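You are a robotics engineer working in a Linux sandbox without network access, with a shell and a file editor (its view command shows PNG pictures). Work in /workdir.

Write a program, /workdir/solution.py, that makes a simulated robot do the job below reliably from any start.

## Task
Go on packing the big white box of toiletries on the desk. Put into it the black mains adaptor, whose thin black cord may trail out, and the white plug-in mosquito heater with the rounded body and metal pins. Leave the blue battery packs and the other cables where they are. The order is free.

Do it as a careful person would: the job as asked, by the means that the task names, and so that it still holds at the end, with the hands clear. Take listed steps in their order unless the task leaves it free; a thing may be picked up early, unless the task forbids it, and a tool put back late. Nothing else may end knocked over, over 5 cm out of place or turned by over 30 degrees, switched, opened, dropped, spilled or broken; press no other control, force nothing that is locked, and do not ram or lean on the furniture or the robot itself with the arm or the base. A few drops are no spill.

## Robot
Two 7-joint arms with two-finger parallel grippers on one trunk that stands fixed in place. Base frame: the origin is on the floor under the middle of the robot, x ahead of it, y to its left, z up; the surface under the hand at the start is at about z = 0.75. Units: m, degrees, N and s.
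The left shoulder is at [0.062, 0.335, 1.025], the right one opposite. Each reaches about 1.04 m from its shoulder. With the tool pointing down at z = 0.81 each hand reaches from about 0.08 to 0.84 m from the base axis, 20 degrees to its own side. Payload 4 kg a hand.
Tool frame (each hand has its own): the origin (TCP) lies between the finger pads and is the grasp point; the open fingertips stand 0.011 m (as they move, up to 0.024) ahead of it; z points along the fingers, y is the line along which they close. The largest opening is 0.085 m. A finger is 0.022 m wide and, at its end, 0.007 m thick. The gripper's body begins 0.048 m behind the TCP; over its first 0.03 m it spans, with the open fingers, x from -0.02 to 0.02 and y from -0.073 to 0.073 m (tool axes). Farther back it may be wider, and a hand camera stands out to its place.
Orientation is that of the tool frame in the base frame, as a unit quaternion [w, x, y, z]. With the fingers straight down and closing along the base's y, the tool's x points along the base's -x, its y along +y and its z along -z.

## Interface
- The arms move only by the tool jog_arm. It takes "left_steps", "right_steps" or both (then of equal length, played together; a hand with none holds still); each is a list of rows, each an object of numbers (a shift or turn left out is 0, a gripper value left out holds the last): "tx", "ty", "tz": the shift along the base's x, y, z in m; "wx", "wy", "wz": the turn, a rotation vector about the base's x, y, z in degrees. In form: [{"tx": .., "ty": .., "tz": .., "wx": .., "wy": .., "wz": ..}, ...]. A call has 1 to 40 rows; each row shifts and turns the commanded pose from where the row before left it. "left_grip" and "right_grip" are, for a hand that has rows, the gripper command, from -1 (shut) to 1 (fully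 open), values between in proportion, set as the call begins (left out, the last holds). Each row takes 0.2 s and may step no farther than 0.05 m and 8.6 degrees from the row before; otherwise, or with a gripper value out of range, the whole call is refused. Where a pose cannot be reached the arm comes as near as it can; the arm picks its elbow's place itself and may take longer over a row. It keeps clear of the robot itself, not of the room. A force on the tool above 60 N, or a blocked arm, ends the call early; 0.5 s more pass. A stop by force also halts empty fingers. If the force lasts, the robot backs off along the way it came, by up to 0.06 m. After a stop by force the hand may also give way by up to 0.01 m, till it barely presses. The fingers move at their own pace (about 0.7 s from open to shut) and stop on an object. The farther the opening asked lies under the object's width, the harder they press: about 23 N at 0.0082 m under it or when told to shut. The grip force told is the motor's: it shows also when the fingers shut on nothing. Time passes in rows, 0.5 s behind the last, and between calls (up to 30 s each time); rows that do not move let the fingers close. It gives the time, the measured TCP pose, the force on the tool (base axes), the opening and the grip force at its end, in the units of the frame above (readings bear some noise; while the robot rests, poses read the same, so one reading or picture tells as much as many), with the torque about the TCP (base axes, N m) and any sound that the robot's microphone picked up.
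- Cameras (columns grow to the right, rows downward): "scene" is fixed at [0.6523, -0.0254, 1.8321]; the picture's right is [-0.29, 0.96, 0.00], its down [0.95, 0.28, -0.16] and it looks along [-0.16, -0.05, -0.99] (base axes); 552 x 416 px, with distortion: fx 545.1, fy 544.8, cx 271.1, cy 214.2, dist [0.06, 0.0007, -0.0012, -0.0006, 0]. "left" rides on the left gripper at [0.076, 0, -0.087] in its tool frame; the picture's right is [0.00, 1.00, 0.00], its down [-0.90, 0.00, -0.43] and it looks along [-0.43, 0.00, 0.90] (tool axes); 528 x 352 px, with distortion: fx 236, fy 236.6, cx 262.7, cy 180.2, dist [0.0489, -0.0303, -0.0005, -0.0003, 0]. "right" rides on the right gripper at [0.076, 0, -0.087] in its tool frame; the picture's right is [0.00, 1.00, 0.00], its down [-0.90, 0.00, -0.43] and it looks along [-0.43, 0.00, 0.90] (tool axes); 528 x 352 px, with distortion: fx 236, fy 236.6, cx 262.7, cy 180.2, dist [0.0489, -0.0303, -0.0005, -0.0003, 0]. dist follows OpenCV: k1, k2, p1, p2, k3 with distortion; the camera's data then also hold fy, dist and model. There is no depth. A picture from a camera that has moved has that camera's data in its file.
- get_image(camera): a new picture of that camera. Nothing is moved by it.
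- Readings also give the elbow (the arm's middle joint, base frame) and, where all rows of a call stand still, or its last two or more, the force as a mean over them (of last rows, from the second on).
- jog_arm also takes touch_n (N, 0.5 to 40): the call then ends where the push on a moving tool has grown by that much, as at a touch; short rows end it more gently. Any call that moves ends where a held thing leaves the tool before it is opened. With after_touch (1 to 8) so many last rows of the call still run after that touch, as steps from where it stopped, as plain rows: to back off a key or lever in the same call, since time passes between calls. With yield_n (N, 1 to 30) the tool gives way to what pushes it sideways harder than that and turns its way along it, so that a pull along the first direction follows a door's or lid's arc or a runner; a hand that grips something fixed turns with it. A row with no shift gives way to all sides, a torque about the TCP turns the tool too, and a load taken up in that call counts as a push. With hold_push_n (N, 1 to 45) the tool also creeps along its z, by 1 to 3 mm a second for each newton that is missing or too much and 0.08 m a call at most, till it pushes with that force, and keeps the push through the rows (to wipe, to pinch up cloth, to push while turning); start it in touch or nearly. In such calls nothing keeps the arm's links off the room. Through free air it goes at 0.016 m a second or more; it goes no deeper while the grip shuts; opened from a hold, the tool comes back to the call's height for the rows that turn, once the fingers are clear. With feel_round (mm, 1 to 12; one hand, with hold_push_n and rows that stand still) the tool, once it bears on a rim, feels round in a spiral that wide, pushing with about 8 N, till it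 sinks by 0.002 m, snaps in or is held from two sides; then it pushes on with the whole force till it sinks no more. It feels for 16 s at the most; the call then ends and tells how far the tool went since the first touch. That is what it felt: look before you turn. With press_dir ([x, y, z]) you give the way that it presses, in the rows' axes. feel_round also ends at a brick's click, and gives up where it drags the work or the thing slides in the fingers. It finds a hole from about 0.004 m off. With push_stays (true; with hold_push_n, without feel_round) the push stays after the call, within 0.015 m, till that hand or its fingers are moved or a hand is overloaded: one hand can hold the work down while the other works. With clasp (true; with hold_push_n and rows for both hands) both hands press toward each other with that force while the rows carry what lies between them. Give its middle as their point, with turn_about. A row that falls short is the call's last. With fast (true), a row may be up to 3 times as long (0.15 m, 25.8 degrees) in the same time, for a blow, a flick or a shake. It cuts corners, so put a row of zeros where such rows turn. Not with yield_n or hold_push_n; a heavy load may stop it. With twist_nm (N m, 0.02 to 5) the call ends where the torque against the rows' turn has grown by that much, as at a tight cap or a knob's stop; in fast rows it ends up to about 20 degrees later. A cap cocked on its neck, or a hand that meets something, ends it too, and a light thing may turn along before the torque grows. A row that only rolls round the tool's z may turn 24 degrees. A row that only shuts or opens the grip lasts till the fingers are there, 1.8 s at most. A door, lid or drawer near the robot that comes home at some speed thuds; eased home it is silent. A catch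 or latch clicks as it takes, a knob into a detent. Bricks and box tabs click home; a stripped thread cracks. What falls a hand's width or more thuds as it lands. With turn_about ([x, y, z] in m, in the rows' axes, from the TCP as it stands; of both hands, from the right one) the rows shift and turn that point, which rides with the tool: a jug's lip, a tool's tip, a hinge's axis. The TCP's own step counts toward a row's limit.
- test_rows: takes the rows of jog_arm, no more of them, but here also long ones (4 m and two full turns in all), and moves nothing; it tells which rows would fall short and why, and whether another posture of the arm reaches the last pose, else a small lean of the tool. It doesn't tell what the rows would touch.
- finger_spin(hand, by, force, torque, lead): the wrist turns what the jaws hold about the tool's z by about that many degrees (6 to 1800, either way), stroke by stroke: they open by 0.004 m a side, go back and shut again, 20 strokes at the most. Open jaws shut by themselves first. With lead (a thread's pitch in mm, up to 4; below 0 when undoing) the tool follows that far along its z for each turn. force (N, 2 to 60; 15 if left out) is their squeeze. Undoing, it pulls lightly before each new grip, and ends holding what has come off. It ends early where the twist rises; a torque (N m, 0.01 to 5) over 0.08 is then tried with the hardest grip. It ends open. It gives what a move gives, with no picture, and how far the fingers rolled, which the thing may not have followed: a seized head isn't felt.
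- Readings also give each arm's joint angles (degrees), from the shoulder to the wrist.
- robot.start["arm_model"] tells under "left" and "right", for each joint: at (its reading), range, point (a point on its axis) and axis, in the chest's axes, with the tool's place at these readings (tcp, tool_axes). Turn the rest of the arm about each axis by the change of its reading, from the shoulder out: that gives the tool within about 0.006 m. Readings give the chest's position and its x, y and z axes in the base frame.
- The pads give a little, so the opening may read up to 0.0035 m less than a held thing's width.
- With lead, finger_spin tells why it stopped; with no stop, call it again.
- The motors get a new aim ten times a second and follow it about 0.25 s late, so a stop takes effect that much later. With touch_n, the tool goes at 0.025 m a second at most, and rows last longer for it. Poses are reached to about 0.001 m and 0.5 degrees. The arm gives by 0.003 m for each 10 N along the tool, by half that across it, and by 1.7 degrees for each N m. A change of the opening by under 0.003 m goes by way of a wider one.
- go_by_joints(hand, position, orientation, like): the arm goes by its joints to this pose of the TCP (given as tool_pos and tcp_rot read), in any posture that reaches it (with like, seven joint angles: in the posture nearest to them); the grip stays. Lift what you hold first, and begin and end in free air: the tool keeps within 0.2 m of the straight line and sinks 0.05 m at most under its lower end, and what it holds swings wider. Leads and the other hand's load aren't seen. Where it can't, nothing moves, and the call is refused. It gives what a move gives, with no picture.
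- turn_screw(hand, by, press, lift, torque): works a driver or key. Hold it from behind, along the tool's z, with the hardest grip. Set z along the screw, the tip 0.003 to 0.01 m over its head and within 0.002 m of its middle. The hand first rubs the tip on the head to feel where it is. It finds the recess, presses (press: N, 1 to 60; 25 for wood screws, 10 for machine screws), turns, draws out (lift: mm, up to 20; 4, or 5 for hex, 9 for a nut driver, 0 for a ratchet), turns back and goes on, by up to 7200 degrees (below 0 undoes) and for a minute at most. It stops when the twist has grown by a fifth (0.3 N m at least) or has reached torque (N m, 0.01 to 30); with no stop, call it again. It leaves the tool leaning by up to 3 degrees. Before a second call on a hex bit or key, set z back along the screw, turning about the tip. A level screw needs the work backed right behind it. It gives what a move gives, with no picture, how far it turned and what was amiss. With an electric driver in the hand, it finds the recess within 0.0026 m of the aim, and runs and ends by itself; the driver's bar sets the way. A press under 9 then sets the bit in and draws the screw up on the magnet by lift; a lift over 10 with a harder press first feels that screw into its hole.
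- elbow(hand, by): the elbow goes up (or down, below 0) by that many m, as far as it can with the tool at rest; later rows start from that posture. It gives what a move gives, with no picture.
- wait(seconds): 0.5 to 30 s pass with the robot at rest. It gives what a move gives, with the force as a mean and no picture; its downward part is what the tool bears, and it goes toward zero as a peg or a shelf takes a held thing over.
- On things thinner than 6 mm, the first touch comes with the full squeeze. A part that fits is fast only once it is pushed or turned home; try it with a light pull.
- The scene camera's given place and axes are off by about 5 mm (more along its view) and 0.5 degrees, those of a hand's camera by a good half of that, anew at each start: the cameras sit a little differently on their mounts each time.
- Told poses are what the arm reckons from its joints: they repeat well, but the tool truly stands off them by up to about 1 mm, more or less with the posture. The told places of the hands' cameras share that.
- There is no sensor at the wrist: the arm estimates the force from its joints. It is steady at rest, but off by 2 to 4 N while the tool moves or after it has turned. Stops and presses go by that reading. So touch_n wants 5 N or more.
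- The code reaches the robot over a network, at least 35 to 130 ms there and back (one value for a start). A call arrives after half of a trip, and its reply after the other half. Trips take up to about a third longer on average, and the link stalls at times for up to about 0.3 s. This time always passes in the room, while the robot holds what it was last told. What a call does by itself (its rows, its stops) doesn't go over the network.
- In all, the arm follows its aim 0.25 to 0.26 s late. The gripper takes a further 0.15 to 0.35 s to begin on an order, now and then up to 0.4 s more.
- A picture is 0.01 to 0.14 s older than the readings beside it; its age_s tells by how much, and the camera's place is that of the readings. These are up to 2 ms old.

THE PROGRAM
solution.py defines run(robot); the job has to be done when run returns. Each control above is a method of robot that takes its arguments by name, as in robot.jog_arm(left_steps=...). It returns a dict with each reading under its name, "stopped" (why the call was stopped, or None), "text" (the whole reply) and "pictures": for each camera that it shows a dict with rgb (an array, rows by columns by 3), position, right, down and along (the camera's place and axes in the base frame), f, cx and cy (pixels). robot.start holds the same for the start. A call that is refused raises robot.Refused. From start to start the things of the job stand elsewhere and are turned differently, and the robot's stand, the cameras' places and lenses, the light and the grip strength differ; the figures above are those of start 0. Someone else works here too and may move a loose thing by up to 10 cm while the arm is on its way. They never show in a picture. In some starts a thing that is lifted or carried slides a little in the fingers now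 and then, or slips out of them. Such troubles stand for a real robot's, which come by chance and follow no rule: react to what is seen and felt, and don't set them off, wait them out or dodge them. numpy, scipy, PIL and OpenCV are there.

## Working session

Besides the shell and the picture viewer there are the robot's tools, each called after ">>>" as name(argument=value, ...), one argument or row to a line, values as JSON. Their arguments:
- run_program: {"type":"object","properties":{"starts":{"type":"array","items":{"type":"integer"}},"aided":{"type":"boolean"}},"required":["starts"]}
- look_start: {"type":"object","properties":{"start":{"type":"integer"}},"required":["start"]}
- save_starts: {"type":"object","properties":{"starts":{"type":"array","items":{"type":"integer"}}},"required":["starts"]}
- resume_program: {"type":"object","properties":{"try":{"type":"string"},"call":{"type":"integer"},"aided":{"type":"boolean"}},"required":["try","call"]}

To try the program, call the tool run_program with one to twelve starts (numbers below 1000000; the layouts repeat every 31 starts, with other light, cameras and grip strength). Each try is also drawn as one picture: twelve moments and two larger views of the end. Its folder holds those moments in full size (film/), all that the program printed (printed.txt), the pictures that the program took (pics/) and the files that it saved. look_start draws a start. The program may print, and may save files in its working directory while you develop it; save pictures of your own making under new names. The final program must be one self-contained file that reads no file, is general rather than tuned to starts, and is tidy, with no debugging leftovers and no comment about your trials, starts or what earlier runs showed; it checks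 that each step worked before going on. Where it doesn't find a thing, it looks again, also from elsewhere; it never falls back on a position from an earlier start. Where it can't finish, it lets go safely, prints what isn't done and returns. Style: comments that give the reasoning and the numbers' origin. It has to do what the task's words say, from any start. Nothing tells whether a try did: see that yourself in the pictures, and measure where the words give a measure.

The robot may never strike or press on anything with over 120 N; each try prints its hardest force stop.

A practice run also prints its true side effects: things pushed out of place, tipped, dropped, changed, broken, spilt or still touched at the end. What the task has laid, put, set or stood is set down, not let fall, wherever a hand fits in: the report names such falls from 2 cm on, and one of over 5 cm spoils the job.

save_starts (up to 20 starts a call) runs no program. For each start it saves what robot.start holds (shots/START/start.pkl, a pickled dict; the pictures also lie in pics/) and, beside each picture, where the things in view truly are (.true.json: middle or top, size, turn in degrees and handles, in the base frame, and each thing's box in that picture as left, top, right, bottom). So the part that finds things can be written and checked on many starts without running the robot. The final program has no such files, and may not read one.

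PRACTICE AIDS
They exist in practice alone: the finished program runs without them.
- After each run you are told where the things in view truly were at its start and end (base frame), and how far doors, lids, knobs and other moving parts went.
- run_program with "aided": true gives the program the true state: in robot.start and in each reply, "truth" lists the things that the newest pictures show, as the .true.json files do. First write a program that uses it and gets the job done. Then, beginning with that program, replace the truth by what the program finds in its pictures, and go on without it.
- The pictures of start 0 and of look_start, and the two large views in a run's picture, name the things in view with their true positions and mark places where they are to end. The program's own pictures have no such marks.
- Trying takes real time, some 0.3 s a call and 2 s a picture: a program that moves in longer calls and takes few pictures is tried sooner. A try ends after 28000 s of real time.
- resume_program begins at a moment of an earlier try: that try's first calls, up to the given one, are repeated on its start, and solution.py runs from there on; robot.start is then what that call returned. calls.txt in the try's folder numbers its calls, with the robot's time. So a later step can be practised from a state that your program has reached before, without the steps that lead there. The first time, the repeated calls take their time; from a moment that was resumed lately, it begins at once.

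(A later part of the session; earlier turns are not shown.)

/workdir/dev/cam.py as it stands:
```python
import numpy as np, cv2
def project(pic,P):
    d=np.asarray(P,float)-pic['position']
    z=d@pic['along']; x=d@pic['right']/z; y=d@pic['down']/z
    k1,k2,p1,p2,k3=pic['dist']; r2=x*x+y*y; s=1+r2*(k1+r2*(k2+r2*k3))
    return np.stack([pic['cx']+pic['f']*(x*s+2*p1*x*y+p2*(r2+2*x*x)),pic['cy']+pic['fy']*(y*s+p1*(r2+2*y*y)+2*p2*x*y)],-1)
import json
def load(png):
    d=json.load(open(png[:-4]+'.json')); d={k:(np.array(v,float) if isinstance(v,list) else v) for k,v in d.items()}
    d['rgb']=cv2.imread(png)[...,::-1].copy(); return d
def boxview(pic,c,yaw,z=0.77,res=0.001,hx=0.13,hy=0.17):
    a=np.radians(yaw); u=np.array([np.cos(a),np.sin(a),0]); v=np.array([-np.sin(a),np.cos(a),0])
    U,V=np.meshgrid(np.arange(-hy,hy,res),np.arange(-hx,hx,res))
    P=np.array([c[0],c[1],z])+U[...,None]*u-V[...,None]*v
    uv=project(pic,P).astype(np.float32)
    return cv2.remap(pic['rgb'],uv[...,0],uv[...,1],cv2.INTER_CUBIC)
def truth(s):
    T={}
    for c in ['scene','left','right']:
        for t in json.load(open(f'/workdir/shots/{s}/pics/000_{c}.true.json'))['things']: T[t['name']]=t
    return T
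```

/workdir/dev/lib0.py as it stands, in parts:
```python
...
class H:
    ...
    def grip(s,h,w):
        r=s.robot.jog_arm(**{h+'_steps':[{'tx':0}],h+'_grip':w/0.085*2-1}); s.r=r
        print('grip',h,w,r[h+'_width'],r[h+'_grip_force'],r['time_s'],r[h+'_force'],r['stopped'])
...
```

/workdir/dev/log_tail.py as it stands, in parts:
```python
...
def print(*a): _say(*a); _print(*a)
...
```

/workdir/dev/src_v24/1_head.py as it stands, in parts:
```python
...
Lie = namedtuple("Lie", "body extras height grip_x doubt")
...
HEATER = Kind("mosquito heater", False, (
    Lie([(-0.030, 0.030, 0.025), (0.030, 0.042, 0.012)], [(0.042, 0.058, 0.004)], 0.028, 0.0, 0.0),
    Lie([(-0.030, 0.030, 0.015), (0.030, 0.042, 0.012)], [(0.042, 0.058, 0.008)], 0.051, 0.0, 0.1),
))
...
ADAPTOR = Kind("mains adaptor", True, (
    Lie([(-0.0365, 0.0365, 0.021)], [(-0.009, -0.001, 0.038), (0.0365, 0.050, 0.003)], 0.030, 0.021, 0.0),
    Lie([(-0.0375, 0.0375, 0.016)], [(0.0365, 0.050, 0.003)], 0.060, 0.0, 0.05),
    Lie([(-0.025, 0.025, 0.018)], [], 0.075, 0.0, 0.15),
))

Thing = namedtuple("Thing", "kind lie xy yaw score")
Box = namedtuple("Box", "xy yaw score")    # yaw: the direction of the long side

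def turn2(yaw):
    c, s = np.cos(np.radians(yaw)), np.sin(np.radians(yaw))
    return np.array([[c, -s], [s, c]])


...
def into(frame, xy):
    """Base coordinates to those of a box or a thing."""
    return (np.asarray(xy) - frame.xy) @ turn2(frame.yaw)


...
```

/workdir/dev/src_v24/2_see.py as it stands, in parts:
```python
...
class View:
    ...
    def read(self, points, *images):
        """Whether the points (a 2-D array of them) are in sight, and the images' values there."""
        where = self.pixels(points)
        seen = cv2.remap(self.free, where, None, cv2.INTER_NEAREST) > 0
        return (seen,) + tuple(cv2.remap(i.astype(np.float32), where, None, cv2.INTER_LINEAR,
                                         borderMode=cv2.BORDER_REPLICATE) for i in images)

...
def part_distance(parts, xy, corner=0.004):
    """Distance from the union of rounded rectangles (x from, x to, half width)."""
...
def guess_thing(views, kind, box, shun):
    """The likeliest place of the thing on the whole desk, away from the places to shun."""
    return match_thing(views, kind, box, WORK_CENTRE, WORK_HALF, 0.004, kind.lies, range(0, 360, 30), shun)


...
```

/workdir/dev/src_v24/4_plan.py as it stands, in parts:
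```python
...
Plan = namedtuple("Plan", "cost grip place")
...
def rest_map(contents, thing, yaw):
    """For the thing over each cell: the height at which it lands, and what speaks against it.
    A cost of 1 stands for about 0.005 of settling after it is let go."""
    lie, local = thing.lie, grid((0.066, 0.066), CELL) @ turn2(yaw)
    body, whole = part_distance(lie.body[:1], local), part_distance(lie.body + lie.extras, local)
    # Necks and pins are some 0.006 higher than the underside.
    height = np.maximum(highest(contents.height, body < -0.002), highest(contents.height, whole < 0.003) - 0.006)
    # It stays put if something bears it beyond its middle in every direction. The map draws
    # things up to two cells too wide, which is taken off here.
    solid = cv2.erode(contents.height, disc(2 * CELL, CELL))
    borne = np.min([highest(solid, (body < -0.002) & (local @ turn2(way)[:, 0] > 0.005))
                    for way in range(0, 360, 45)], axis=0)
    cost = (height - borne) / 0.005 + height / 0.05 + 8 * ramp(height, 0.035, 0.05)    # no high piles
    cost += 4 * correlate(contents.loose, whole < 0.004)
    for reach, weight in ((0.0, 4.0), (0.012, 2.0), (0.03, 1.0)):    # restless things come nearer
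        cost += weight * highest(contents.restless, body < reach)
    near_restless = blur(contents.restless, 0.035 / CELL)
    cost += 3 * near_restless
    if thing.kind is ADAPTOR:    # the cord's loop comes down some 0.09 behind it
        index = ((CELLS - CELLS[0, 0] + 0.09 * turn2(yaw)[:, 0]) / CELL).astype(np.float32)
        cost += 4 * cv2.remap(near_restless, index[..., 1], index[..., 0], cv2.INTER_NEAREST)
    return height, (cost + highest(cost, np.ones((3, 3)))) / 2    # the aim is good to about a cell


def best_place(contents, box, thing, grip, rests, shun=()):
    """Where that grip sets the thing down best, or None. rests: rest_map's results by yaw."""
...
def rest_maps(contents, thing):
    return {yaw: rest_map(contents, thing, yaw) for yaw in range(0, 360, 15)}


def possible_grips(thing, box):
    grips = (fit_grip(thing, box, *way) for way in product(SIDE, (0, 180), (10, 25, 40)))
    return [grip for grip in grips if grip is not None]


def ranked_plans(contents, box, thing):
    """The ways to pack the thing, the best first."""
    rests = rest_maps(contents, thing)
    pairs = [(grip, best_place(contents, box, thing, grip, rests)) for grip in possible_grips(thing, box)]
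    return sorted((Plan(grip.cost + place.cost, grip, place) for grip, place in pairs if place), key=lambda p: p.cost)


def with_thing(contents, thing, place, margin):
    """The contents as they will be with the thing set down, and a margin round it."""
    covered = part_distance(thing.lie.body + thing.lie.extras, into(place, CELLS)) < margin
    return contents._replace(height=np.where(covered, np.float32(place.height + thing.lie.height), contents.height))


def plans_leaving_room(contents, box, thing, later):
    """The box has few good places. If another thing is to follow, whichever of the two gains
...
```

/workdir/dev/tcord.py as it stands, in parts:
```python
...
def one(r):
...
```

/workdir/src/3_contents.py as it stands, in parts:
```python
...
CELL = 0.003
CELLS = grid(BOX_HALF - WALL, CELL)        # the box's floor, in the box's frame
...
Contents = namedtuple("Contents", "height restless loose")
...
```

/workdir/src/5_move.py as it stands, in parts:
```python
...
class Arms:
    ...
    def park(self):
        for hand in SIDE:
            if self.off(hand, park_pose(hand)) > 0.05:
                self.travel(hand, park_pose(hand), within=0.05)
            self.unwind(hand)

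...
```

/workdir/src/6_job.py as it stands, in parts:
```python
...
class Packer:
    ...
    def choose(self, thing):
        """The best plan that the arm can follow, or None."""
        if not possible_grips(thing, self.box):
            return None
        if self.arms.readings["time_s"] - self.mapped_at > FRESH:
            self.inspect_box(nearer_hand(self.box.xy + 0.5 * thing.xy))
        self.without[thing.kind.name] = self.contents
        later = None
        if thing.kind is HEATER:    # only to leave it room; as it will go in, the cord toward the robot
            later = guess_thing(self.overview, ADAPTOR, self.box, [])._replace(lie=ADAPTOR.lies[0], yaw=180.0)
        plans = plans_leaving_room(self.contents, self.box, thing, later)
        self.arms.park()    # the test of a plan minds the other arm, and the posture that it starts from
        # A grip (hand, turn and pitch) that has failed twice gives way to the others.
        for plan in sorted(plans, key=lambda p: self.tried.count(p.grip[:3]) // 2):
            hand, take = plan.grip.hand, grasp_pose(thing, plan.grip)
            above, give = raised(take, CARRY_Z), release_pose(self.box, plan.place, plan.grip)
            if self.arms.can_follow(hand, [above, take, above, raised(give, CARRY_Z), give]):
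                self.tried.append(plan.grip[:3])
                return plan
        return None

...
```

View /workdir/dev/a.png

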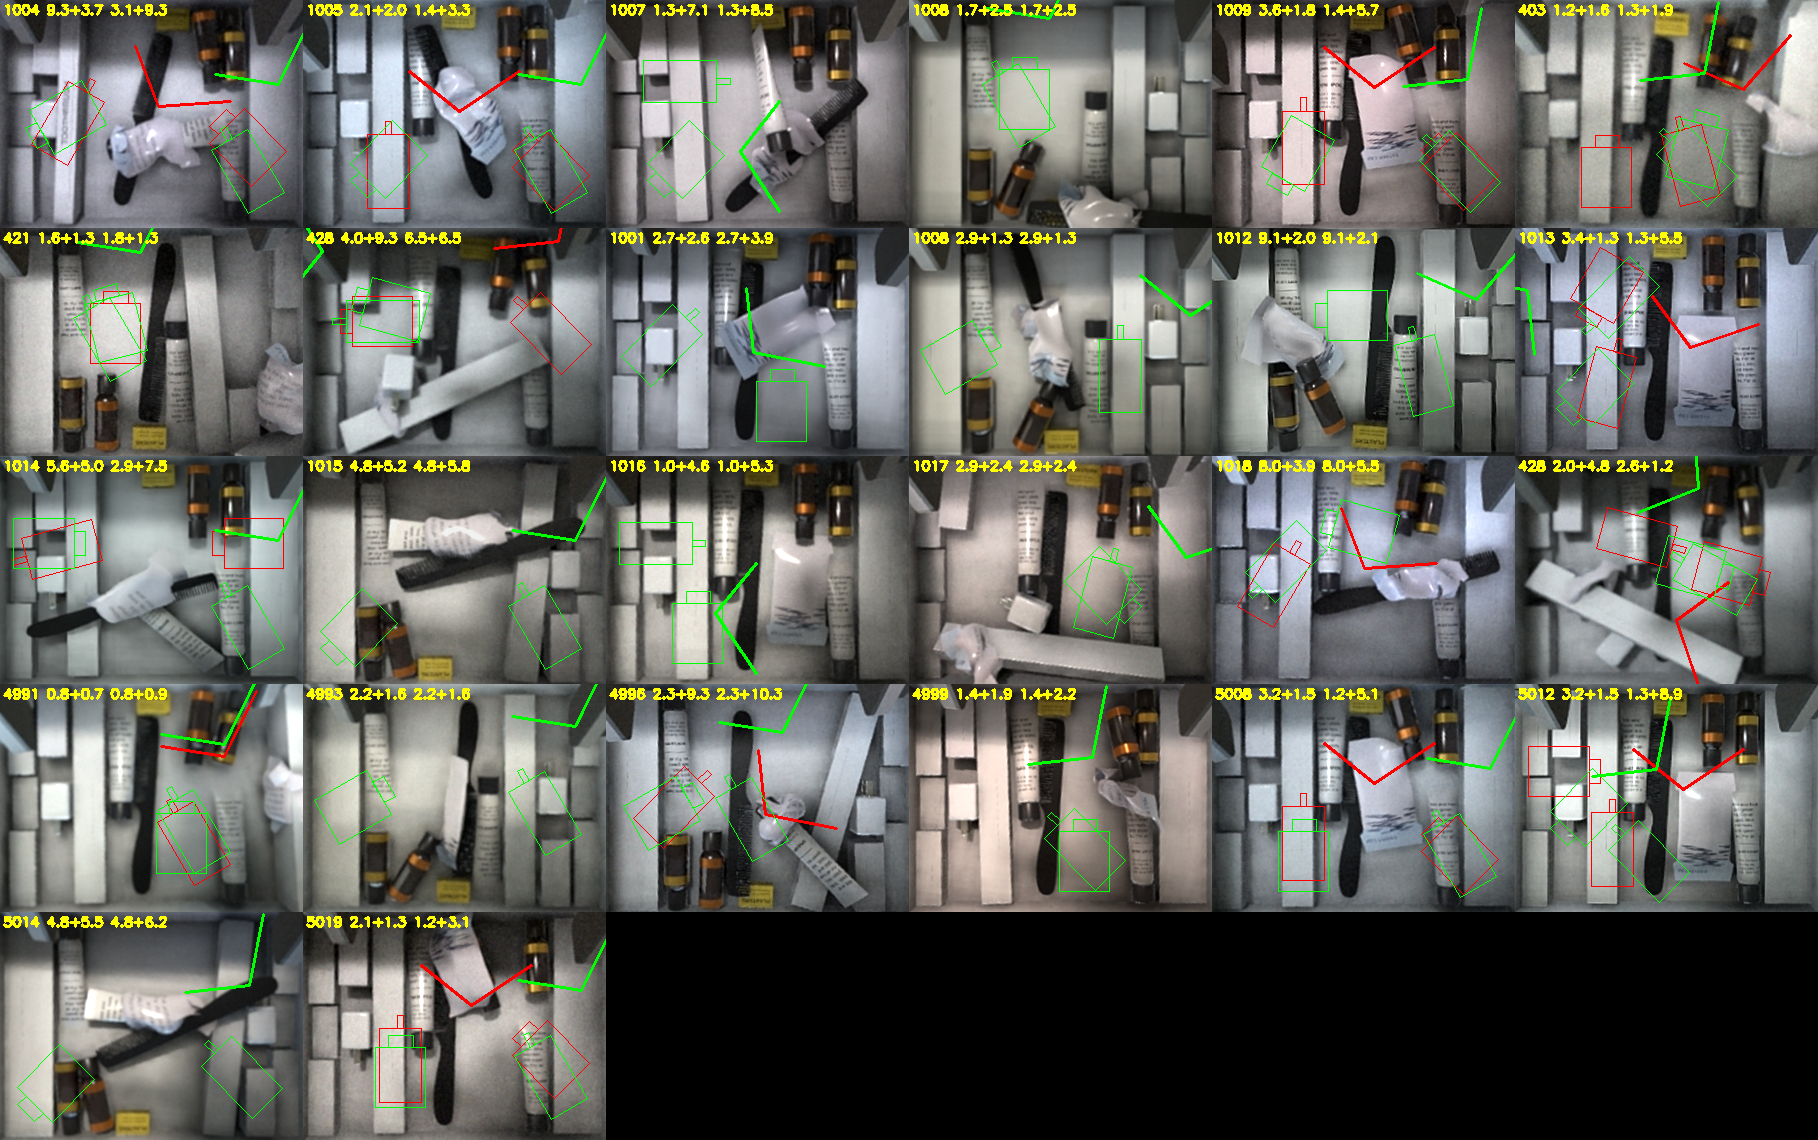

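```bash
cd /workdir && cat > dev/tcord2.py <<'EOF'
exec(open('dev/tcord.py').read().split('def one(')[0])
exec(new)
f=lambda p:'%.1f %s t%d p%d %s yaw%d h%.3f'%(p.cost,p.grip.hand,p.grip.turn,p.grip.pitch,p.place.xy.round(3),p.place.yaw,p.place.height)
for r in sys.argv[1:]:
    L=pickle.load(open(r+'/log.pkl','rb')); E=pickle.load(open(r+'/events.pkl','rb'))
    H,A=[Thing(K,K.lies[t['lie']],t['xy'],t['yaw'],1) for K in (HEATER,ADAPTOR) for t in [[e[2] for e in E if e[0]=='find_thing' and e[2]['kind']==K.name][0]]]
    i=[i for i,e in enumerate(E) if e[0]=='map_contents'][0]; c=Contents(**E[i][2]); b=[e for e in E[:i] if e[0]=='box'][-1][2]; box=Box(b['xy'],b['yaw'],1)
    print(r,box,A.yaw,[e[2]['yaw'] for e in E if e[0]=='guess_thing' and e[2]['kind']==ADAPTOR.name])
    P=ranked_plans(c,box,H); print(' heater',f(P[0]))
    for y in (180.0,A.yaw):
        a=A._replace(yaw=y); T=ranked_plans(c,box,a); print(' yaw',y,'theirs',f(T[0]),'| left',f(ranked_plans(with_thing(c,H,P[0].place,0.006),box,a)[0]),'| modest',f(ranked_plans(with_thing(c,a,T[0].place,0.012),box,H)[0]))
EOF
python3 dev/tcord2.py runs/027_start5012 runs/027_start5008 runs/023_start1013 runs/023_start1016 runs/023_start1001 runs/022_start1007; python3 - <<'EOF'
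import pickle,glob
print([[ (e[2]['yaw'],e[2]['lie']) for e in pickle.load(open(f,'rb')) if e[0]=='guess_thing' and e[2]['kind']=='mains adaptor'][:1] for f in sorted(glob.glob('/workdir/runs/02[2-8]*/events.pkl'))])
EOF
```

```text
runs/027_start5012 Box(xy=array([ 0.7075, -0.043 ]), yaw=np.float64(90.7), score=1) -148.0 [210, 210]
 heater 1.3 left t180 p25 [-0.078 -0.009] yaw225 h0.022
 yaw 180.0 theirs 2.6 right t0 p10 [-0.066  0.003] yaw90 h0.022 | left 10.5 right t0 p25 [-0.066 -0.015] yaw90 h0.050 | modest 9.5 left t180 p25 [-0.078 -0.009] yaw225 h0.052
 yaw -148.0 theirs 2.9 right t0 p10 [-0.066  0.003] yaw90 h0.022 | left 10.6 right t0 p10 [-0.072 -0.003] yaw180 h0.050 | modest 9.5 left t180 p25 [-0.078 -0.009] yaw225 h0.052
runs/027_start5008 Box(xy=array([ 0.78 , -0.027]), yaw=np.float64(73.19999999999999), score=1) -150.0 [30, 30]
 heater 1.2 right t0 p40 [-0.06  -0.063] yaw90 h0.016
 yaw 180.0 theirs 3.6 right t0 p25 [-0.06  -0.051] yaw90 h0.016 | left 5.1 right t0 p40 [ 0.096 -0.057] yaw120 h0.016 | modest 3.2 right t0 p40 [ 0.096 -0.057] yaw135 h0.016
 yaw -150.0 theirs 3.8 right t0 p25 [-0.06  -0.051] yaw90 h0.016 | left 5.1 left t0 p40 [ 0.096 -0.057] yaw120 h0.016 | modest 3.2 right t0 p40 [ 0.096 -0.057] yaw135 h0.016
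runs/023_start1013 Box(xy=array([ 0.7045, -0.0385]), yaw=np.float64(90.7), score=1) -148.0 [30, 210]
 heater 1.3 left t180 p40 [-0.072 -0.045] yaw225 h0.020
 yaw 180.0 theirs 2.4 right t0 p25 [-0.06  -0.045] yaw90 h0.020 | left 5.8 right t0 p10 [-0.048  0.045] yaw225 h0.018 | modest 8.2 right t0 p10 [-0.06   0.057] yaw240 h0.022
 yaw -148.0 theirs 2.7 right t0 p25 [-0.06  -0.045] yaw90 h0.020 | left 5.5 right t0 p10 [-0.048  0.045] yaw225 h0.018 | modest 8.2 right t0 p10 [-0.06   0.057] yaw240 h0.022
runs/023_start1016 Box(xy=array([ 0.7115, -0.0475]), yaw=np.float64(84.2), score=1) -148.0 [30, 210, 210]
 heater 1.0 right t0 p25 [-0.06  -0.063] yaw90 h0.020
 yaw 180.0 theirs 2.2 right t0 p25 [-0.06  -0.039] yaw90 h0.020 | left 5.3 right t0 p10 [-0.096  0.039] yaw345 h0.024 | modest 5.8 right t0 p40 [ 0.102 -0.039] yaw165 h0.016
 yaw -148.0 theirs 2.4 right t0 p25 [-0.06  -0.039] yaw90 h0.020 | left 5.5 right t0 p10 [-0.096  0.039] yaw345 h0.024 | modest 5.8 right t0 p40 [ 0.102 -0.039] yaw165 h0.016
runs/023_start1001 Box(xy=array([ 0.7395, -0.095 ]), yaw=np.float64(97.5), score=1) -148.0 [30, 30, 30]
 heater 1.7 right t0 p25 [-0.09  -0.003] yaw30 h0.022
 yaw 180.0 theirs 3.6 right t0 p25 [-0.096 -0.003] yaw45 h0.022 | left 4.9 right t0 p25 [ 0.09  -0.057] yaw120 h0.020 | modest 2.7 right t0 p25 [ 0.024 -0.069] yaw90 h0.002
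 yaw -148.0 theirs 3.9 right t0 p25 [-0.096 -0.003] yaw45 h0.022 | left 4.7 right t0 p25 [ 0.09  -0.057] yaw120 h0.020 | modest 2.7 right t0 p25 [ 0.024 -0.069] yaw90 h0.002
runs/022_start1007 Box(xy=array([0.7655, 0.027 ]), yaw=np.float64(85.89999999999999), score=1) -150.0 [210, 210]
 heater 1.3 left t180 p40 [-0.072 -0.045] yaw225 h0.020
 yaw 180.0 theirs 4.3 left t0 p40 [-0.09  -0.051] yaw45 h0.020 | left 9.9 left t0 p40 [-0.084  0.033] yaw0 h0.024 | modest 9.5 left t180 p40 [-0.072 -0.021] yaw210 h0.050
 yaw -150.0 theirs 4.5 left t0 p40 [-0.09  -0.051] yaw45 h0.020 | left 10.1 left t0 p40 [-0.084  0.033] yaw0 h0.024 | modest 9.5 left t180 p40 [-0.072 -0.021] yaw210 h0.050
[[(210, 0)], [(210, 0)], [(210, 0)], [(210, 0)], [(210, 0)], [(210, 0)], [(210, 0)], [(210, 0)], [(210, 0)], [(210, 0)], [(30, 0)], [(210, 0)], [(30, 0)], [(30, 0)], [(210, 0)], [(210, 0)], [(210, 0)], [(30, 0)], [(30, 0)], [(30, 0)], [(30, 0)], [(210, 0)], [(30, 0)], [(30, 0)], [(210, 0)], [(30, 0)], [(210, 0)], [(30, 0)], [(30, 0)], [(30, 0)], [(30, 0)], [(210, 0)], [(210, 0)], [(30, 0)], [(30, 0)], [(210, 0)], []]
```

```bash
cd /workdir && nproc && cat > dev/tjoint.py <<'EOF'
exec(open('dev/tcord.py').read().split('def one(')[0])
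exec(new)
import time
cv2.setNumThreads(1)
def one(r):
    E=pickle.load(open(r+'/events.pkl','rb'))
    try:
        H,A=[Thing(K,K.lies[t['lie']],t['xy'],t['yaw'],1) for K in (HEATER,ADAPTOR) for t in [[e[2] for e in E if e[0]=='find_thing' and e[2]['kind']==K.name][0]]]
        i=[i for i,e in enumerate(E) if e[0]=='map_contents'][0]; c=Contents(**E[i][2]); b=[e for e in E[:i] if e[0]=='box'][-1][2]; box=Box(b['xy'],b['yaw'],1)
        t=time.process_time(); h=plans_leaving_room(c,box,H,A._replace(yaw=180.0))[0]; t0=time.process_time()-t
        a=ranked_plans(with_thing(c,H,h.place,0.006),box,A._replace(yaw=180.0))[0]
    except IndexError: return ''
    s='%6s now %4.1f+%4.1f=%4.1f (%.1fs) |'%(r.split('start')[1],h.cost,a.cost,h.cost+a.cost,t0)
    t=time.process_time(); rests=rest_maps(c,H); grips=possible_grips(H,box); shun=[]; sums=[]
    for k in range(8):
        P=sorted((Plan(g.cost+p.cost,g,p) for g in grips for p in [best_place(c,box,H,g,rests,shun)] if p),key=lambda p:p.cost)
        if not P or (sums and P[0].cost+1>min(sums)): break
        T=ranked_plans(with_thing(c,H,P[0].place,0.006),box,A._replace(yaw=180.0))
        sums.append(P[0].cost+(T[0].cost if T else 20)); shun.append(P[0].place)
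    return s+' '.join('%4.1f'%x for x in sums)+' -> %.1f (%.1fs)'%(min(sums),time.process_time()-t)
if __name__=='__main__':
    R=[f[:-11] for f in sorted(glob.glob('runs/02[2-8]*/events.pkl'))]
    with Pool(2) as p: print('\n'.join(x for x in p.map(one,R) if x))
EOF
time python3 dev/tjoint.py
```

```text
2
  1004 now  3.1+ 9.5=12.7 (1.8s) |12.7 14.0 14.2 14.0 14.8 15.1 15.1 -> 12.7 (6.9s)
  1005 now  1.4+ 3.3= 4.8 (1.3s) | 4.8  5.4  5.6  5.8  6.2  6.5  6.5  6.5 -> 4.8 (7.3s)
  1007 now  1.3+ 9.9=11.2 (1.9s) |11.2 12.7 14.6 16.1 10.5 19.2 17.4 -> 10.5 (7.0s)
  1008 now  1.7+ 2.3= 4.0 (1.2s) | 4.0  8.7  9.1 -> 4.0 (3.1s)
  1009 now  1.4+ 5.7= 7.1 (1.7s) | 7.1  8.3  7.4  9.5  8.0 10.3 10.4 10.4 -> 7.1 (7.0s)
   403 now  1.3+ 1.9= 3.2 (1.9s) | 4.0  3.2  5.0 -> 3.2 (3.3s)
   421 now  1.8+ 1.2= 3.0 (1.9s) | 3.3  2.8  4.9  4.5 -> 2.8 (4.3s)
   428 now  6.5+ 6.4=12.9 (1.1s) |12.9 13.1 -> 12.9 (1.2s)
  1001 now  2.7+ 3.6= 6.3 (1.9s) | 6.6  7.2  6.3  6.4  7.1  8.1  8.8  7.9 -> 6.3 (7.5s)
  1008 now  2.9+ 0.9= 3.7 (1.7s) | 5.8  6.2  6.3  6.6  6.7  7.2  3.7 -> 3.7 (6.6s)
  1012 now  9.1+ 1.5=10.7 (1.8s) |11.5 12.2 11.0 13.3 14.6 16.2 10.3  9.5 -> 9.5 (7.1s)
  1013 now  1.3+ 5.8= 7.1 (1.5s) | 7.1 10.5 11.1  5.8  5.5  5.9  7.9 -> 5.5 (5.3s)
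  1014 now  2.9+ 7.7=10.7 (1.8s) |10.7 12.1 13.5 16.6 15.4 -> 10.7 (5.1s)
  1015 now  4.8+ 6.1=10.8 (1.6s) |13.8 10.8 13.9 14.3 -> 10.8 (3.2s)
  1016 now  1.0+ 5.3= 6.3 (1.9s) | 6.3 10.6  7.0 10.3  5.7  5.0  6.4 -> 5.0 (7.2s)
  1017 now  2.9+ 2.1= 5.0 (1.1s) | 5.0 -> 5.0 (0.8s)
  1018 now  8.0+ 5.3=13.3 (1.9s) |15.4 10.8 11.5 14.4 13.6 12.8 15.5 20.6 -> 10.8 (8.2s)
   428 now  2.6+ 1.3= 3.9 (1.1s) | 3.9 -> 3.9 (0.7s)
  4991 now  0.8+ 0.9= 1.7 (1.4s) | 1.7 -> 1.7 (1.4s)
  4993 now  2.2+ 1.5= 3.7 (1.9s) | 4.8  5.4  5.5  3.7  5.6  4.1  5.9  4.1 -> 3.7 (8.2s)
  4996 now  2.3+10.4=12.7 (1.8s) |12.7  9.3 12.8  7.6 -> 7.6 (3.9s)
  4999 now  1.4+ 2.1= 3.5 (1.3s) | 3.5  3.9  5.0  4.9  4.9 -> 3.5 (5.3s)
  5008 now  1.2+ 5.1= 6.3 (1.8s) | 6.3  7.2  7.4  7.8  8.1  6.7  7.1  7.3 -> 6.3 (7.5s)
  5012 now  1.3+10.5=11.8 (1.6s) |11.8  7.1  7.5  5.9 12.2  5.8  6.7 -> 5.8 (5.5s)
  5014 now  4.8+ 6.4=11.2 (1.6s) |13.4 11.2 14.8 17.5 15.4 18.9 -> 11.2 (4.8s)
  5019 now  1.2+ 2.8= 4.0 (1.9s) | 4.0  3.3  4.4  4.6  4.8  4.1 -> 3.3 (6.0s)
real	1m39.197s
user	3m7.238s
sys	0m1.763s
```

```bash
cd /workdir && cp -r src dev/src_v25 && python3 - <<'EOF'
p='src/4_plan.py'; s=open(p).read()
a=s.index('    if thing.kind is ADAPTOR:    # the cord'); b=s.index('    return height, (cost +')
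s=s[:a]+'''    if thing.kind is ADAPTOR:    # the cord is not to come down on the pouch either
        index = (CELLS - CELLS[0, 0] + (CORD_LOOP @ turn2(yaw).T)[:, None, None]) / CELL
        cost += 6 * np.max([cv2.remap(near_restless, i[..., 1], i[..., 0], cv2.INTER_NEAREST)
                            for i in index.astype(np.float32)], axis=0)
'''+s[b:]
s=s.replace('''def ranked_plans(contents, box, thing):
    """The ways to pack the thing, the best first."""
    rests = rest_maps(contents, thing)
    pairs = [(grip, best_place(contents, box, thing, grip, rests)) for grip in possible_grips(thing, box)]
''','''def ranked_plans(contents, box, thing, shun=()):
    """The ways to pack the thing, the best first."""
    rests = rest_maps(contents, thing)
    pairs = [(grip, best_place(contents, box, thing, grip, rests, shun)) for grip in possible_grips(thing, box)]
''')
a=s.index('def with_thing('); 
s=s[:a]+'''def with_thing(contents, thing, place):
    """The contents as they will be with the thing set down, which may lie two cells off its aim."""
    covered = part_distance(thing.lie.body + thing.lie.extras, into(place, CELLS)) < 2 * CELL
    return contents._replace(height=np.where(covered, np.float32(place.height + thing.lie.height), contents.height))


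def plans_leaving_room(contents, box, thing, later):
    """The box has few good places. So the thing's best ones, up to eight, are each weighed
    together with the best that it leaves for the later thing."""
    options, shun = [], []
    while len(options) < 8:
        plans = ranked_plans(contents, box, thing, shun)
        # The later thing costs about 1 at best, so dearer places than this cannot win.
        if not plans or any(total < plans[0].cost + 1 for total, _ in options):
            break
        theirs = ranked_plans(with_thing(contents, thing, plans[0].place), box, later)
        options.append((plans[0].cost + (theirs[0].cost if theirs else 20), plans))
        shun.append(plans[0].place)
    return [plan for _, plans in sorted(options, key=lambda option: option[0]) for plan in plans]


'''
open(p,'w').write(s)
p='src/1_head.py'; s=open(p).read()
s=s.replace('''    Lie([(-0.025, 0.025, 0.018)], [], 0.075, 0.0, 0.15),
))
''','''    Lie([(-0.025, 0.025, 0.018)], [], 0.075, 0.0, 0.15),
))
# The cord keeps its curl, a loop some 0.12 across. Its near side, in the adaptor's frame:
CORD_LOOP = np.array([(0.10, -0.02), (0.06, -0.07), (0.10, -0.13)])
''')
open(p,'w').write(s)
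p='src/6_job.py'; s=open(p).read()
old=s[s.index('        later = None\n'):s.index('        self.arms.park()    # the test of a plan')]
new='''        if thing.kind is HEATER:    # the adaptor follows, most likely with its cord toward the robot
            later = guess_thing(self.overview, ADAPTOR, self.box, [])._replace(lie=ADAPTOR.lies[0], yaw=180.0)
            plans = plans_leaving_room(self.contents, self.box, thing, later)
        else:
            plans = ranked_plans(self.contents, self.box, thing)
'''
s=s.replace(old,new); open(p,'w').write(s)
EOF
tail -c 200 dev/src_v25/4_plan.py | cat -A | tail -4; diff -r dev/src_v25 src; ./build.sh
cat > dev/tj2.py <<'EOF'
import sys,pickle,glob,time
exec(''.join(open(f).read() for f in sorted(glob.glob('/workdir/src/[1-4]_*.py'))))
for r in ('runs/027_start5012','runs/027_start5019','runs/027_start5008','runs/027_start4991'):
    E=pickle.load(open(r+'/events.pkl','rb'))
    H,A=[Thing(K,K.lies[t['lie']],t['xy'],t['yaw'],1) for K in (HEATER,ADAPTOR) for t in [[e[2] for e in E if e[0]=='find_thing' and e[2]['kind']==K.name][0]]]
    i=[i for i,e in enumerate(E) if e[0]=='map_contents'][0]; c=Contents(**E[i][2]); b=[e for e in E[:i] if e[0]=='box'][-1][2]; box=Box(b['xy'],b['yaw'],1)
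    t=time.process_time(); P=plans_leaving_room(c,box,H,A._replace(yaw=180.0)); t=time.process_time()-t
    a=ranked_plans(with_thing(c,H,P[0].place),box,A._replace(yaw=180.0))[0]
    print(r,len(P),round(P[0].cost,1),round(a.cost,1),P[0].place,a.place,round(t,1))
EOF
python3 dev/tj2.py
```

```text
        return modest + plans$
    return plans$
$
$
diff -r dev/src_v25/1_head.py src/1_head.py
53a54,55
> # The cord keeps its curl, a loop some 0.12 across. Its near side, in the adaptor's frame:
> CORD_LOOP = np.array([(0.10, -0.02), (0.06, -0.07), (0.10, -0.13)])
diff -r dev/src_v25/4_plan.py src/4_plan.py
102,104c102,105
<     if thing.kind is ADAPTOR:    # the cord's loop comes down some 0.09 behind it
<         index = ((CELLS - CELLS[0, 0] + 0.09 * turn2(yaw)[:, 0]) / CELL).astype(np.float32)
<         cost += 4 * cv2.remap(near_restless, index[..., 1], index[..., 0], cv2.INTER_NEAREST)
---
>     if thing.kind is ADAPTOR:    # the cord is not to come down on the pouch either
>         index = (CELLS - CELLS[0, 0] + (CORD_LOOP @ turn2(yaw).T)[:, None, None]) / CELL
>         cost += 6 * np.max([cv2.remap(near_restless, i[..., 1], i[..., 0], cv2.INTER_NEAREST)
>                             for i in index.astype(np.float32)], axis=0)
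156c157
< def ranked_plans(contents, box, thing):
---
> def ranked_plans(contents, box, thing, shun=()):
159c160
<     pairs = [(grip, best_place(contents, box, thing, grip, rests)) for grip in possible_grips(thing, box)]
---
>     pairs = [(grip, best_place(contents, box, thing, grip, rests, shun)) for grip in possible_grips(thing, box)]
163,165c164,166
< def with_thing(contents, thing, place, margin):
<     """The contents as they will be with the thing set down, and a margin round it."""
<     covered = part_distance(thing.lie.body + thing.lie.extras, into(place, CELLS)) < margin
---
> def with_thing(contents, thing, place):
>     """The contents as they will be with the thing set down, which may lie two cells off its aim."""
>     covered = part_distance(thing.lie.body + thing.lie.extras, into(place, CELLS)) < 2 * CELL
170,182c171,182
<     """The box has few good places. If another thing is to follow, whichever of the two gains
<     more by it has the first choice."""
<     plans = ranked_plans(contents, box, thing)
<     theirs = ranked_plans(contents, box, later) if plans and later else []
<     if not theirs:
<         return plans
<     left_over = ranked_plans(with_thing(contents, thing, plans[0].place, 0.006), box, later)
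<     if left_over and left_over[0].cost < theirs[0].cost + 0.5:
<         return plans
<     modest = ranked_plans(with_thing(contents, later, theirs[0].place, 0.012), box, thing)
<     if modest and (not left_over or modest[0].cost + theirs[0].cost < plans[0].cost + left_over[0].cost):
<         return modest + plans
<     return plans
---
>     """The box has few good places. So the thing's best ones, up to eight, are each weighed
>     together with the best that it leaves for the later thing."""
>     options, shun = [], []
>     while len(options) < 8:
>         plans = ranked_plans(contents, box, thing, shun)
>         # The later thing costs about 1 at best, so dearer places than this cannot win.
>         if not plans or any(total < plans[0].cost + 1 for total, _ in options):
>             break
>         theirs = ranked_plans(with_thing(contents, thing, plans[0].place), box, later)
>         options.append((plans[0].cost + (theirs[0].cost if theirs else 20), plans))
>         shun.append(plans[0].place)
>     return [plan for _, plans in sorted(options, key=lambda option: option[0]) for plan in plans]
diff -r dev/src_v25/6_job.py src/6_job.py
119,120c119
<         later = None
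<         if thing.kind is HEATER:    # only to leave it room; as it will go in, the cord toward the robot
---
>         if thing.kind is HEATER:    # the adaptor follows, most likely with its cord toward the robot
122c121,123
<         plans = plans_leaving_room(self.contents, self.box, thing, later)
---
>             plans = plans_leaving_room(self.contents, self.box, thing, later)
>         else:
>             plans = ranked_plans(self.contents, self.box, thing)
1172 solution.py
runs/027_start5012 35 2.8 3.0 Place(xy=array([-0.102,  0.027]), yaw=0, height=0.02199999988079071, cost=2.3619848228614924) Place(xy=array([-0.06 , -0.057]), yaw=90, height=0.020000001415610313, cost=2.9851993790650977) 6.6
runs/027_start5019 48 1.6 1.7 Place(xy=array([ 0.03 , -0.057]), yaw=90, height=0.003999999724328518, cost=1.113465744972229) Place(xy=array([ 0.042, -0.051]), yaw=75, height=0.03200000151991844, cost=1.7419163363076797) 6.8
runs/027_start5008 56 1.2 5.1 Place(xy=array([-0.06 , -0.063]), yaw=90, height=0.01600000075995922, cost=0.8533641628852241) Place(xy=array([ 0.096, -0.057]), yaw=120, height=0.01600000075995922, cost=4.6999916875134975) 8.3
runs/027_start4991 7 0.8 0.9 Place(xy=array([ 0.03 , -0.045]), yaw=90, height=0.0020000000949949026, cost=0.7781490888595581) Place(xy=array([ 0.042, -0.027]), yaw=120, height=0.029999999329447746, cost=0.8801893901824949) 1.6
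```

```bash
cd /workdir && md5sum solution.py && python3 - <<'EOF'
import random,os,re
used={int(re.search(r'start(\d+)',d).group(1)) for d in os.listdir('/workdir/runs') if 'start' in d}
r=random.SystemRandom()
out=[31*r.randrange(400,32000)+l for l in (21,21,17,17,13,4,24,28,28,25,22,9)]
print(out,[n in used for n in out])
EOF
```

```text
0c73237c94e328dfdd3eb77bb99ef23a  solution.py
[200126, 878592, 294269, 924871, 561113, 275904, 608089, 917752, 111132, 781628, 499060, 524405] [False, False, False, False, False, False, False, False, False, False, False, False]
```

>>> run_program(
  starts=[200126,878592,294269,924871,561113,275904,608089,917752,111132,781628,499060,524405],
)

```text
start 200126: the program ran to its end; ended at 106 s after 59 calls; force stops 0; side effects: none; picture: runs/033_start200126/film.png
truly, at the start (base frame, m): black mains adaptor middle [0.514, -0.144, 0.765], turned -92.0 degrees; big white box middle [0.706, -0.042, 0.812], turned 91.0 degrees; white plug-in mosquito heater middle [0.53, 0.158, 0.764], turned -90.0 degrees; black cord of the mains adaptor middle [0.424, -0.147, 0.756]
truly, at the end (base frame, m): black mains adaptor middle [0.763, -0.143, 0.788], turned 24.0 degrees; big white box middle [0.706, -0.042, 0.812], turned 91.0 degrees; white plug-in mosquito heater middle [0.677, -0.106, 0.788], turned -59.0 degrees; barrel plug of the mains adaptor middle [0.576, -0.117, 0.838], turned 102.0 degrees; white carton of thread middle [0.641, -0.177, 0.762], turned 91.0 degrees; thick white supply flex middle [0.664, 0.662, 0.738]
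The mosquito heater lies in the box.
The mains adaptor lies in the box.

start 878592: the program ran to its end; ended at 131 s after 78 calls; force stops 0; side effects: none; picture: runs/033_start878592/film.png
truly, at the start (base frame, m): black mains adaptor middle [0.514, -0.144, 0.765], turned -92.0 degrees; big white box middle [0.706, -0.042, 0.812], turned 91.0 degrees; white plug-in mosquito heater middle [0.53, 0.158, 0.764], turned -90.0 degrees; black cord of the mains adaptor middle [0.424, -0.147, 0.756]; barrel plug of the mains adaptor middle [0.512, -0.353, 0.754], turned -169.0 degrees; cap of the toner bottle middle [0.606, 0.038, 0.765], turned -89.0 degrees; brown bottle of toner middle [0.638, 0.038, 0.765], turned -89.0 degrees; white carton of cotton buds middle [0.633, -0.143, 0.765], turned 91.0 degrees; white carton of thread middle [0.641, -0.177, 0.762], turned 91.0 degrees; brown bottle of hair oil middle [0.632, 0.003, 0.765], turned 90.0 degrees
truly, at the end (base frame, m): black mains adaptor middle [0.758, -0.12, 0.793], turned 11.0 degrees; big white box middle [0.706, -0.024, 0.818], turned 93.0 degrees; white plug-in mosquito heater middle [0.685, -0.107, 0.794], turned 107.0 degrees; barrel plug of the mains adaptor middle [0.656, -0.222, 0.754], turned -144.0 degrees; thick white supply flex middle [0.664, 0.662, 0.738]
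The mosquito heater lies in the box.
The mains adaptor lies in the box.

start 294269: the program ran to its end; ended at 219 s after 125 calls; force stops 0; side effects: none; picture: runs/033_start294269/film.png
truly, at the start (base frame, m): black mains adaptor middle [0.564, -0.144, 0.765], turned -92.0 degrees; big white box middle [0.781, -0.028, 0.812], turned 73.0 degrees; white plug-in mosquito heater middle [0.58, 0.158, 0.764], turned -90.0 degrees; black cord of the mains adaptor middle [0.474, -0.147, 0.756]; barrel plug of the mains adaptor middle [0.562, -0.353, 0.754], turned -169.0 degrees; white carton of thread middle [0.679, -0.137, 0.762], turned 73.0 degrees
truly, at the end (base frame, m): black mains adaptor middle [0.812, -0.154, 0.794], turned -65.0 degrees; big white box middle [0.78, -0.023, 0.812], turned 74.0 degrees; white plug-in mosquito heater middle [0.788, 0.027, 0.77], turned -142.0 degrees
The mosquito heater lies in the box.
The mains adaptor lies in the box.

start 924871: the program ran to its end; ended at 125 s after 68 calls; force stops 0; side effects: none; picture: runs/033_start924871/film.png
truly, at the start (base frame, m): black mains adaptor middle [0.564, -0.144, 0.765], turned -92.0 degrees; big white box middle [0.781, -0.028, 0.812], turned 73.0 degrees; white plug-in mosquito heater middle [0.58, 0.158, 0.764], turned -90.0 degrees; black cord of the mains adaptor middle [0.474, -0.147, 0.756]; barrel plug of the mains adaptor middle [0.562, -0.353, 0.754], turned -169.0 degrees; white carton of thread middle [0.679, -0.137, 0.762], turned 73.0 degrees; white carton of cotton buds middle [0.681, -0.103, 0.765], turned 73.0 degrees
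truly, at the end (base frame, m): black mains adaptor middle [0.863, 0.04, 0.788], turned 103.0 degrees; big white box middle [0.781, -0.028, 0.812], turned 73.0 degrees; white plug-in mosquito heater middle [0.814, -0.103, 0.786], turned 63.0 degrees
The mosquito heater lies in the box.
The mains adaptor lies in the box.

start 561113: the program ran to its end; ended at 152 s after 86 calls; force stops 0; side effects: none; picture: runs/033_start561113/film.png
truly, at the start (base frame, m): black mains adaptor middle [0.564, -0.144, 0.765], turned -92.0 degrees; big white box middle [0.772, 0.002, 0.812], turned 78.0 degrees; white plug-in mosquito heater middle [0.58, 0.158, 0.764], turned -90.0 degrees; black cord of the mains adaptor middle [0.474, -0.147, 0.756]
truly, at the end (base frame, m): black mains adaptor middle [0.848, 0.074, 0.79], turned 113.0 degrees; big white box middle [0.772, 0.002, 0.812], turned 78.0 degrees; white plug-in mosquito heater middle [0.808, -0.09, 0.786], turned -112.0 degrees
truly, parts that move: red switch of the socket block turns from -12 (shut) to 12 (open) degrees: -12 at the start, -12 to -12 on the way, -12 at the end
The mosquito heater lies in the box.
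The mains adaptor lies in the box.

start 275904: the program ran to its end; ended at 154 s after 93 calls; force stops 0; side effects: none; picture: runs/033_start275904/film.png
truly, at the start (base frame, m): black mains adaptor middle [0.514, -0.094, 0.765], turned -92.0 degrees; big white box middle [0.713, 0.007, 0.812], turned 88.0 degrees; white plug-in mosquito heater middle [0.53, 0.208, 0.764], turned -90.0 degrees; black cord of the mains adaptor middle [0.424, -0.097, 0.756]; white carton of cotton buds middle [0.635, -0.091, 0.765], turned 88.0 degrees; white carton of thread middle [0.642, -0.125, 0.762], turned 88.0 degrees; barrel plug of the mains adaptor middle [0.512, -0.303, 0.754], turned -169.0 degrees; small yellow pack of plasters middle [0.616, 0.013, 0.759], turned 86.0 degrees; white tube of shampoo middle [0.67, -0.025, 0.76], turned 88.0 degrees; brown bottle of hair oil middle [0.642, 0.056, 0.765], turned 88.0 degrees; white usb charger middle [0.721, -0.091, 0.766], turned 177.0 degrees; slim white toothbrush carton middle [0.709, -0.059, 0.762], turned 88.0 degrees; flat white carton of floss middle [0.715, -0.127, 0.758], turned 88.0 degrees; cap of the hair oil bottle middle [0.674, 0.054, 0.765], turned 88.0 degrees
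truly, at the end (base frame, m): black mains adaptor middle [0.77, -0.072, 0.787], turned -44.0 degrees; big white box middle [0.713, 0.007, 0.812], turned 88.0 degrees; white plug-in mosquito heater middle [0.685, -0.079, 0.791], turned 139.0 degrees
The mosquito heater lies in the box.
The mains adaptor lies in the box.

start 608089: the program ran to its end; ended at 111 s after 59 calls; force stops 0; side effects: none; picture: runs/033_start608089/film.png
truly, at the start (base frame, m): black mains adaptor middle [0.514, -0.144, 0.765], turned -92.0 degrees; big white box middle [0.712, -0.047, 0.812], turned 84.0 degrees; white plug-in mosquito heater middle [0.53, 0.158, 0.764], turned -90.0 degrees; black cord of the mains adaptor middle [0.424, -0.147, 0.756]; white carton of cotton buds middle [0.628, -0.139, 0.765], turned 84.0 degrees; white carton of thread middle [0.632, -0.173, 0.762], turned 84.0 degrees; barrel plug of the mains adaptor middle [0.512, -0.353, 0.754], turned -169.0 degrees; small yellow pack of plasters middle [0.615, -0.034, 0.759], turned 82.0 degrees; white tube of shampoo middle [0.666, -0.076, 0.76], turned 84.0 degrees; brown bottle of hair oil middle [0.644, 0.006, 0.766], turned 83.0 degrees; white usb charger middle [0.713, -0.146, 0.766], turned 173.0 degrees; cap of the toner bottle middle [0.622, 0.044, 0.765], turned -96.0 degrees; slim white toothbrush carton middle [0.703, -0.112, 0.762], turned 84.0 degrees; flat white carton of floss middle [0.704, -0.181, 0.758], turned 84.0 degrees
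truly, at the end (base frame, m): black mains adaptor middle [0.74, -0.11, 0.788], turned -82.0 degrees; big white box middle [0.712, -0.047, 0.812], turned 84.0 degrees; white plug-in mosquito heater middle [0.672, -0.14, 0.792], turned -102.0 degrees; barrel plug of the mains adaptor middle [0.534, -0.21, 0.754], turned -7.0 degrees; white carton of thread middle [0.632, -0.173, 0.762], turned 84.0 degrees; thick white supply flex middle [0.664, 0.662, 0.738]
The mosquito heater lies in the box.
The mains adaptor lies in the box.

start 917752: the program ran to its end; ended at 124 s after 72 calls; force stops 0; side effects: none; picture: runs/033_start917752/film.png
truly, at the start (base frame, m): black mains adaptor middle [0.564, -0.144, 0.765], turned -92.0 degrees; big white box middle [0.787, -0.047, 0.812], turned 94.0 degrees; white plug-in mosquito heater middle [0.58, 0.158, 0.764], turned -90.0 degrees; black cord of the mains adaptor middle [0.474, -0.147, 0.756]; barrel plug of the mains adaptor middle [0.562, -0.353, 0.754], turned -169.0 degrees
truly, at the end (base frame, m): black mains adaptor middle [0.846, -0.107, 0.787], turned 81.0 degrees; big white box middle [0.794, -0.033, 0.812], turned 90.0 degrees; white plug-in mosquito heater middle [0.839, -0.008, 0.767], turned -10.0 degrees; barrel plug of the mains adaptor middle [0.665, -0.123, 0.809], turned 50.0 degrees
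truly, parts that move: red switch of the socket block turns from -12 (shut) to 12 (open) degrees: -12 at the start, -12 to -12 on the way, -12 at the end
The mosquito heater lies in the box.
The mains adaptor lies in the box.

start 111132: the program ran to its end; ended at 118 s after 68 calls; force stops 0; side effects: none; picture: runs/033_start111132/film.png
truly, at the start (base frame, m): black mains adaptor middle [0.564, -0.144, 0.765], turned -92.0 degrees; big white box middle [0.787, -0.047, 0.812], turned 94.0 degrees; white plug-in mosquito heater middle [0.58, 0.158, 0.764], turned -90.0 degrees
truly, at the end (base frame, m): black mains adaptor middle [0.84, 0.046, 0.788], turned 125.0 degrees; big white box middle [0.787, -0.047, 0.812], turned 94.0 degrees; white plug-in mosquito heater middle [0.841, -0.105, 0.786], turned 74.0 degrees
The mosquito heater lies in the box.
The mains adaptor lies in the box.

start 781628: the program ran to its end; ended at 185 s after 116 calls; force stops 0; side effects: none; picture: runs/033_start781628/film.png
truly, at the start (base frame, m): black mains adaptor middle [0.514, -0.094, 0.765], turned -92.0 degrees; big white box middle [0.707, 0.138, 0.812], turned 84.0 degrees; white plug-in mosquito heater middle [0.53, 0.208, 0.764], turned -90.0 degrees; black cord of the mains adaptor middle [0.424, -0.097, 0.756]
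truly, at the end (base frame, m): black mains adaptor middle [0.735, 0.21, 0.806], turned 44.0 degrees; big white box middle [0.707, 0.138, 0.812], turned 84.0 degrees; white plug-in mosquito heater middle [0.648, 0.073, 0.785], turned 82.0 degrees; cap of the toner bottle middle [0.617, 0.235, 0.765], turned -96.0 degrees; brown bottle of toner middle [0.649, 0.232, 0.765], turned -96.0 degrees; broad white shoe cloth carton middle [0.718, 0.261, 0.762], turned 84.0 degrees; brown bottle of hair oil middle [0.637, 0.193, 0.765], turned 68.0 degrees; small yellow pack of plasters middle [0.611, 0.17, 0.759], turned 79.0 degrees; cap of the hair oil bottle middle [0.667, 0.182, 0.765], turned 68.0 degrees; white usb charger middle [0.708, 0.184, 0.779], turned 14.0 degrees
The mosquito heater lies in the box.
The mains adaptor lies in the box.

start 499060: the program ran to its end; ended at 138 s after 75 calls; force stops 0; side effects: none; picture: runs/033_start499060/film.png
truly, at the start (base frame, m): black mains adaptor middle [0.514, -0.144, 0.765], turned -92.0 degrees; big white box middle [0.737, 0.014, 0.812], turned 92.0 degrees; white plug-in mosquito heater middle [0.53, 0.158, 0.764], turned -90.0 degrees; black cord of the mains adaptor middle [0.424, -0.147, 0.756]; barrel plug of the mains adaptor middle [0.512, -0.353, 0.754], turned -169.0 degrees
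truly, at the end (base frame, m): black mains adaptor middle [0.787, -0.058, 0.787], turned 75.0 degrees; big white box middle [0.737, 0.014, 0.812], turned 92.0 degrees; white plug-in mosquito heater middle [0.716, -0.086, 0.792], turned -104.0 degrees
The mosquito heater lies in the box.
The mains adaptor lies in the box.

start 524405: the program ran to its end; ended at 115 s after 63 calls; force stops 0; side effects: none; picture: runs/033_start524405/film.png
truly, at the start (base frame, m): black mains adaptor middle [0.514, -0.194, 0.765], turned -92.0 degrees; big white box middle [0.74, -0.095, 0.812], turned 97.0 degrees; white plug-in mosquito heater middle [0.53, 0.108, 0.764], turned -90.0 degrees; black cord of the mains adaptor middle [0.424, -0.197, 0.756]
truly, at the end (base frame, m): black mains adaptor middle [0.745, -0.196, 0.794], turned -155.0 degrees; big white box middle [0.74, -0.095, 0.812], turned 97.0 degrees; white plug-in mosquito heater middle [0.766, -0.02, 0.776], turned -97.0 degrees; thick white supply flex middle [0.664, 0.612, 0.738]; white carton of thread middle [0.691, -0.236, 0.762], turned 97.0 degrees; barrel plug of the mains adaptor middle [0.619, -0.17, 0.776], turned 50.0 degrees; white carton of cotton buds middle [0.679, -0.204, 0.765], turned 97.0 degrees; red switch of the socket block middle [0.33, 0.655, 0.778], turned to -12.0 degrees (shut -12.0, open 12.0)
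truly, parts that move: red switch of the socket block turns from -12 (shut) to 12 (open) degrees: -12 at the start, -12 to -12 on the way, -12 at the end
The mosquito heater lies in the box.
The mains adaptor lies in the box.
```

```bash
cd /workdir && md5sum solution.py && cat src/[1-6]_*.py | md5sum && python3 dev/triple2.py runs/033_* && echo ok
```

```text
0c73237c94e328dfdd3eb77bb99ef23a  solution.py
0c73237c94e328dfdd3eb77bb99ef23a  -
ok
```

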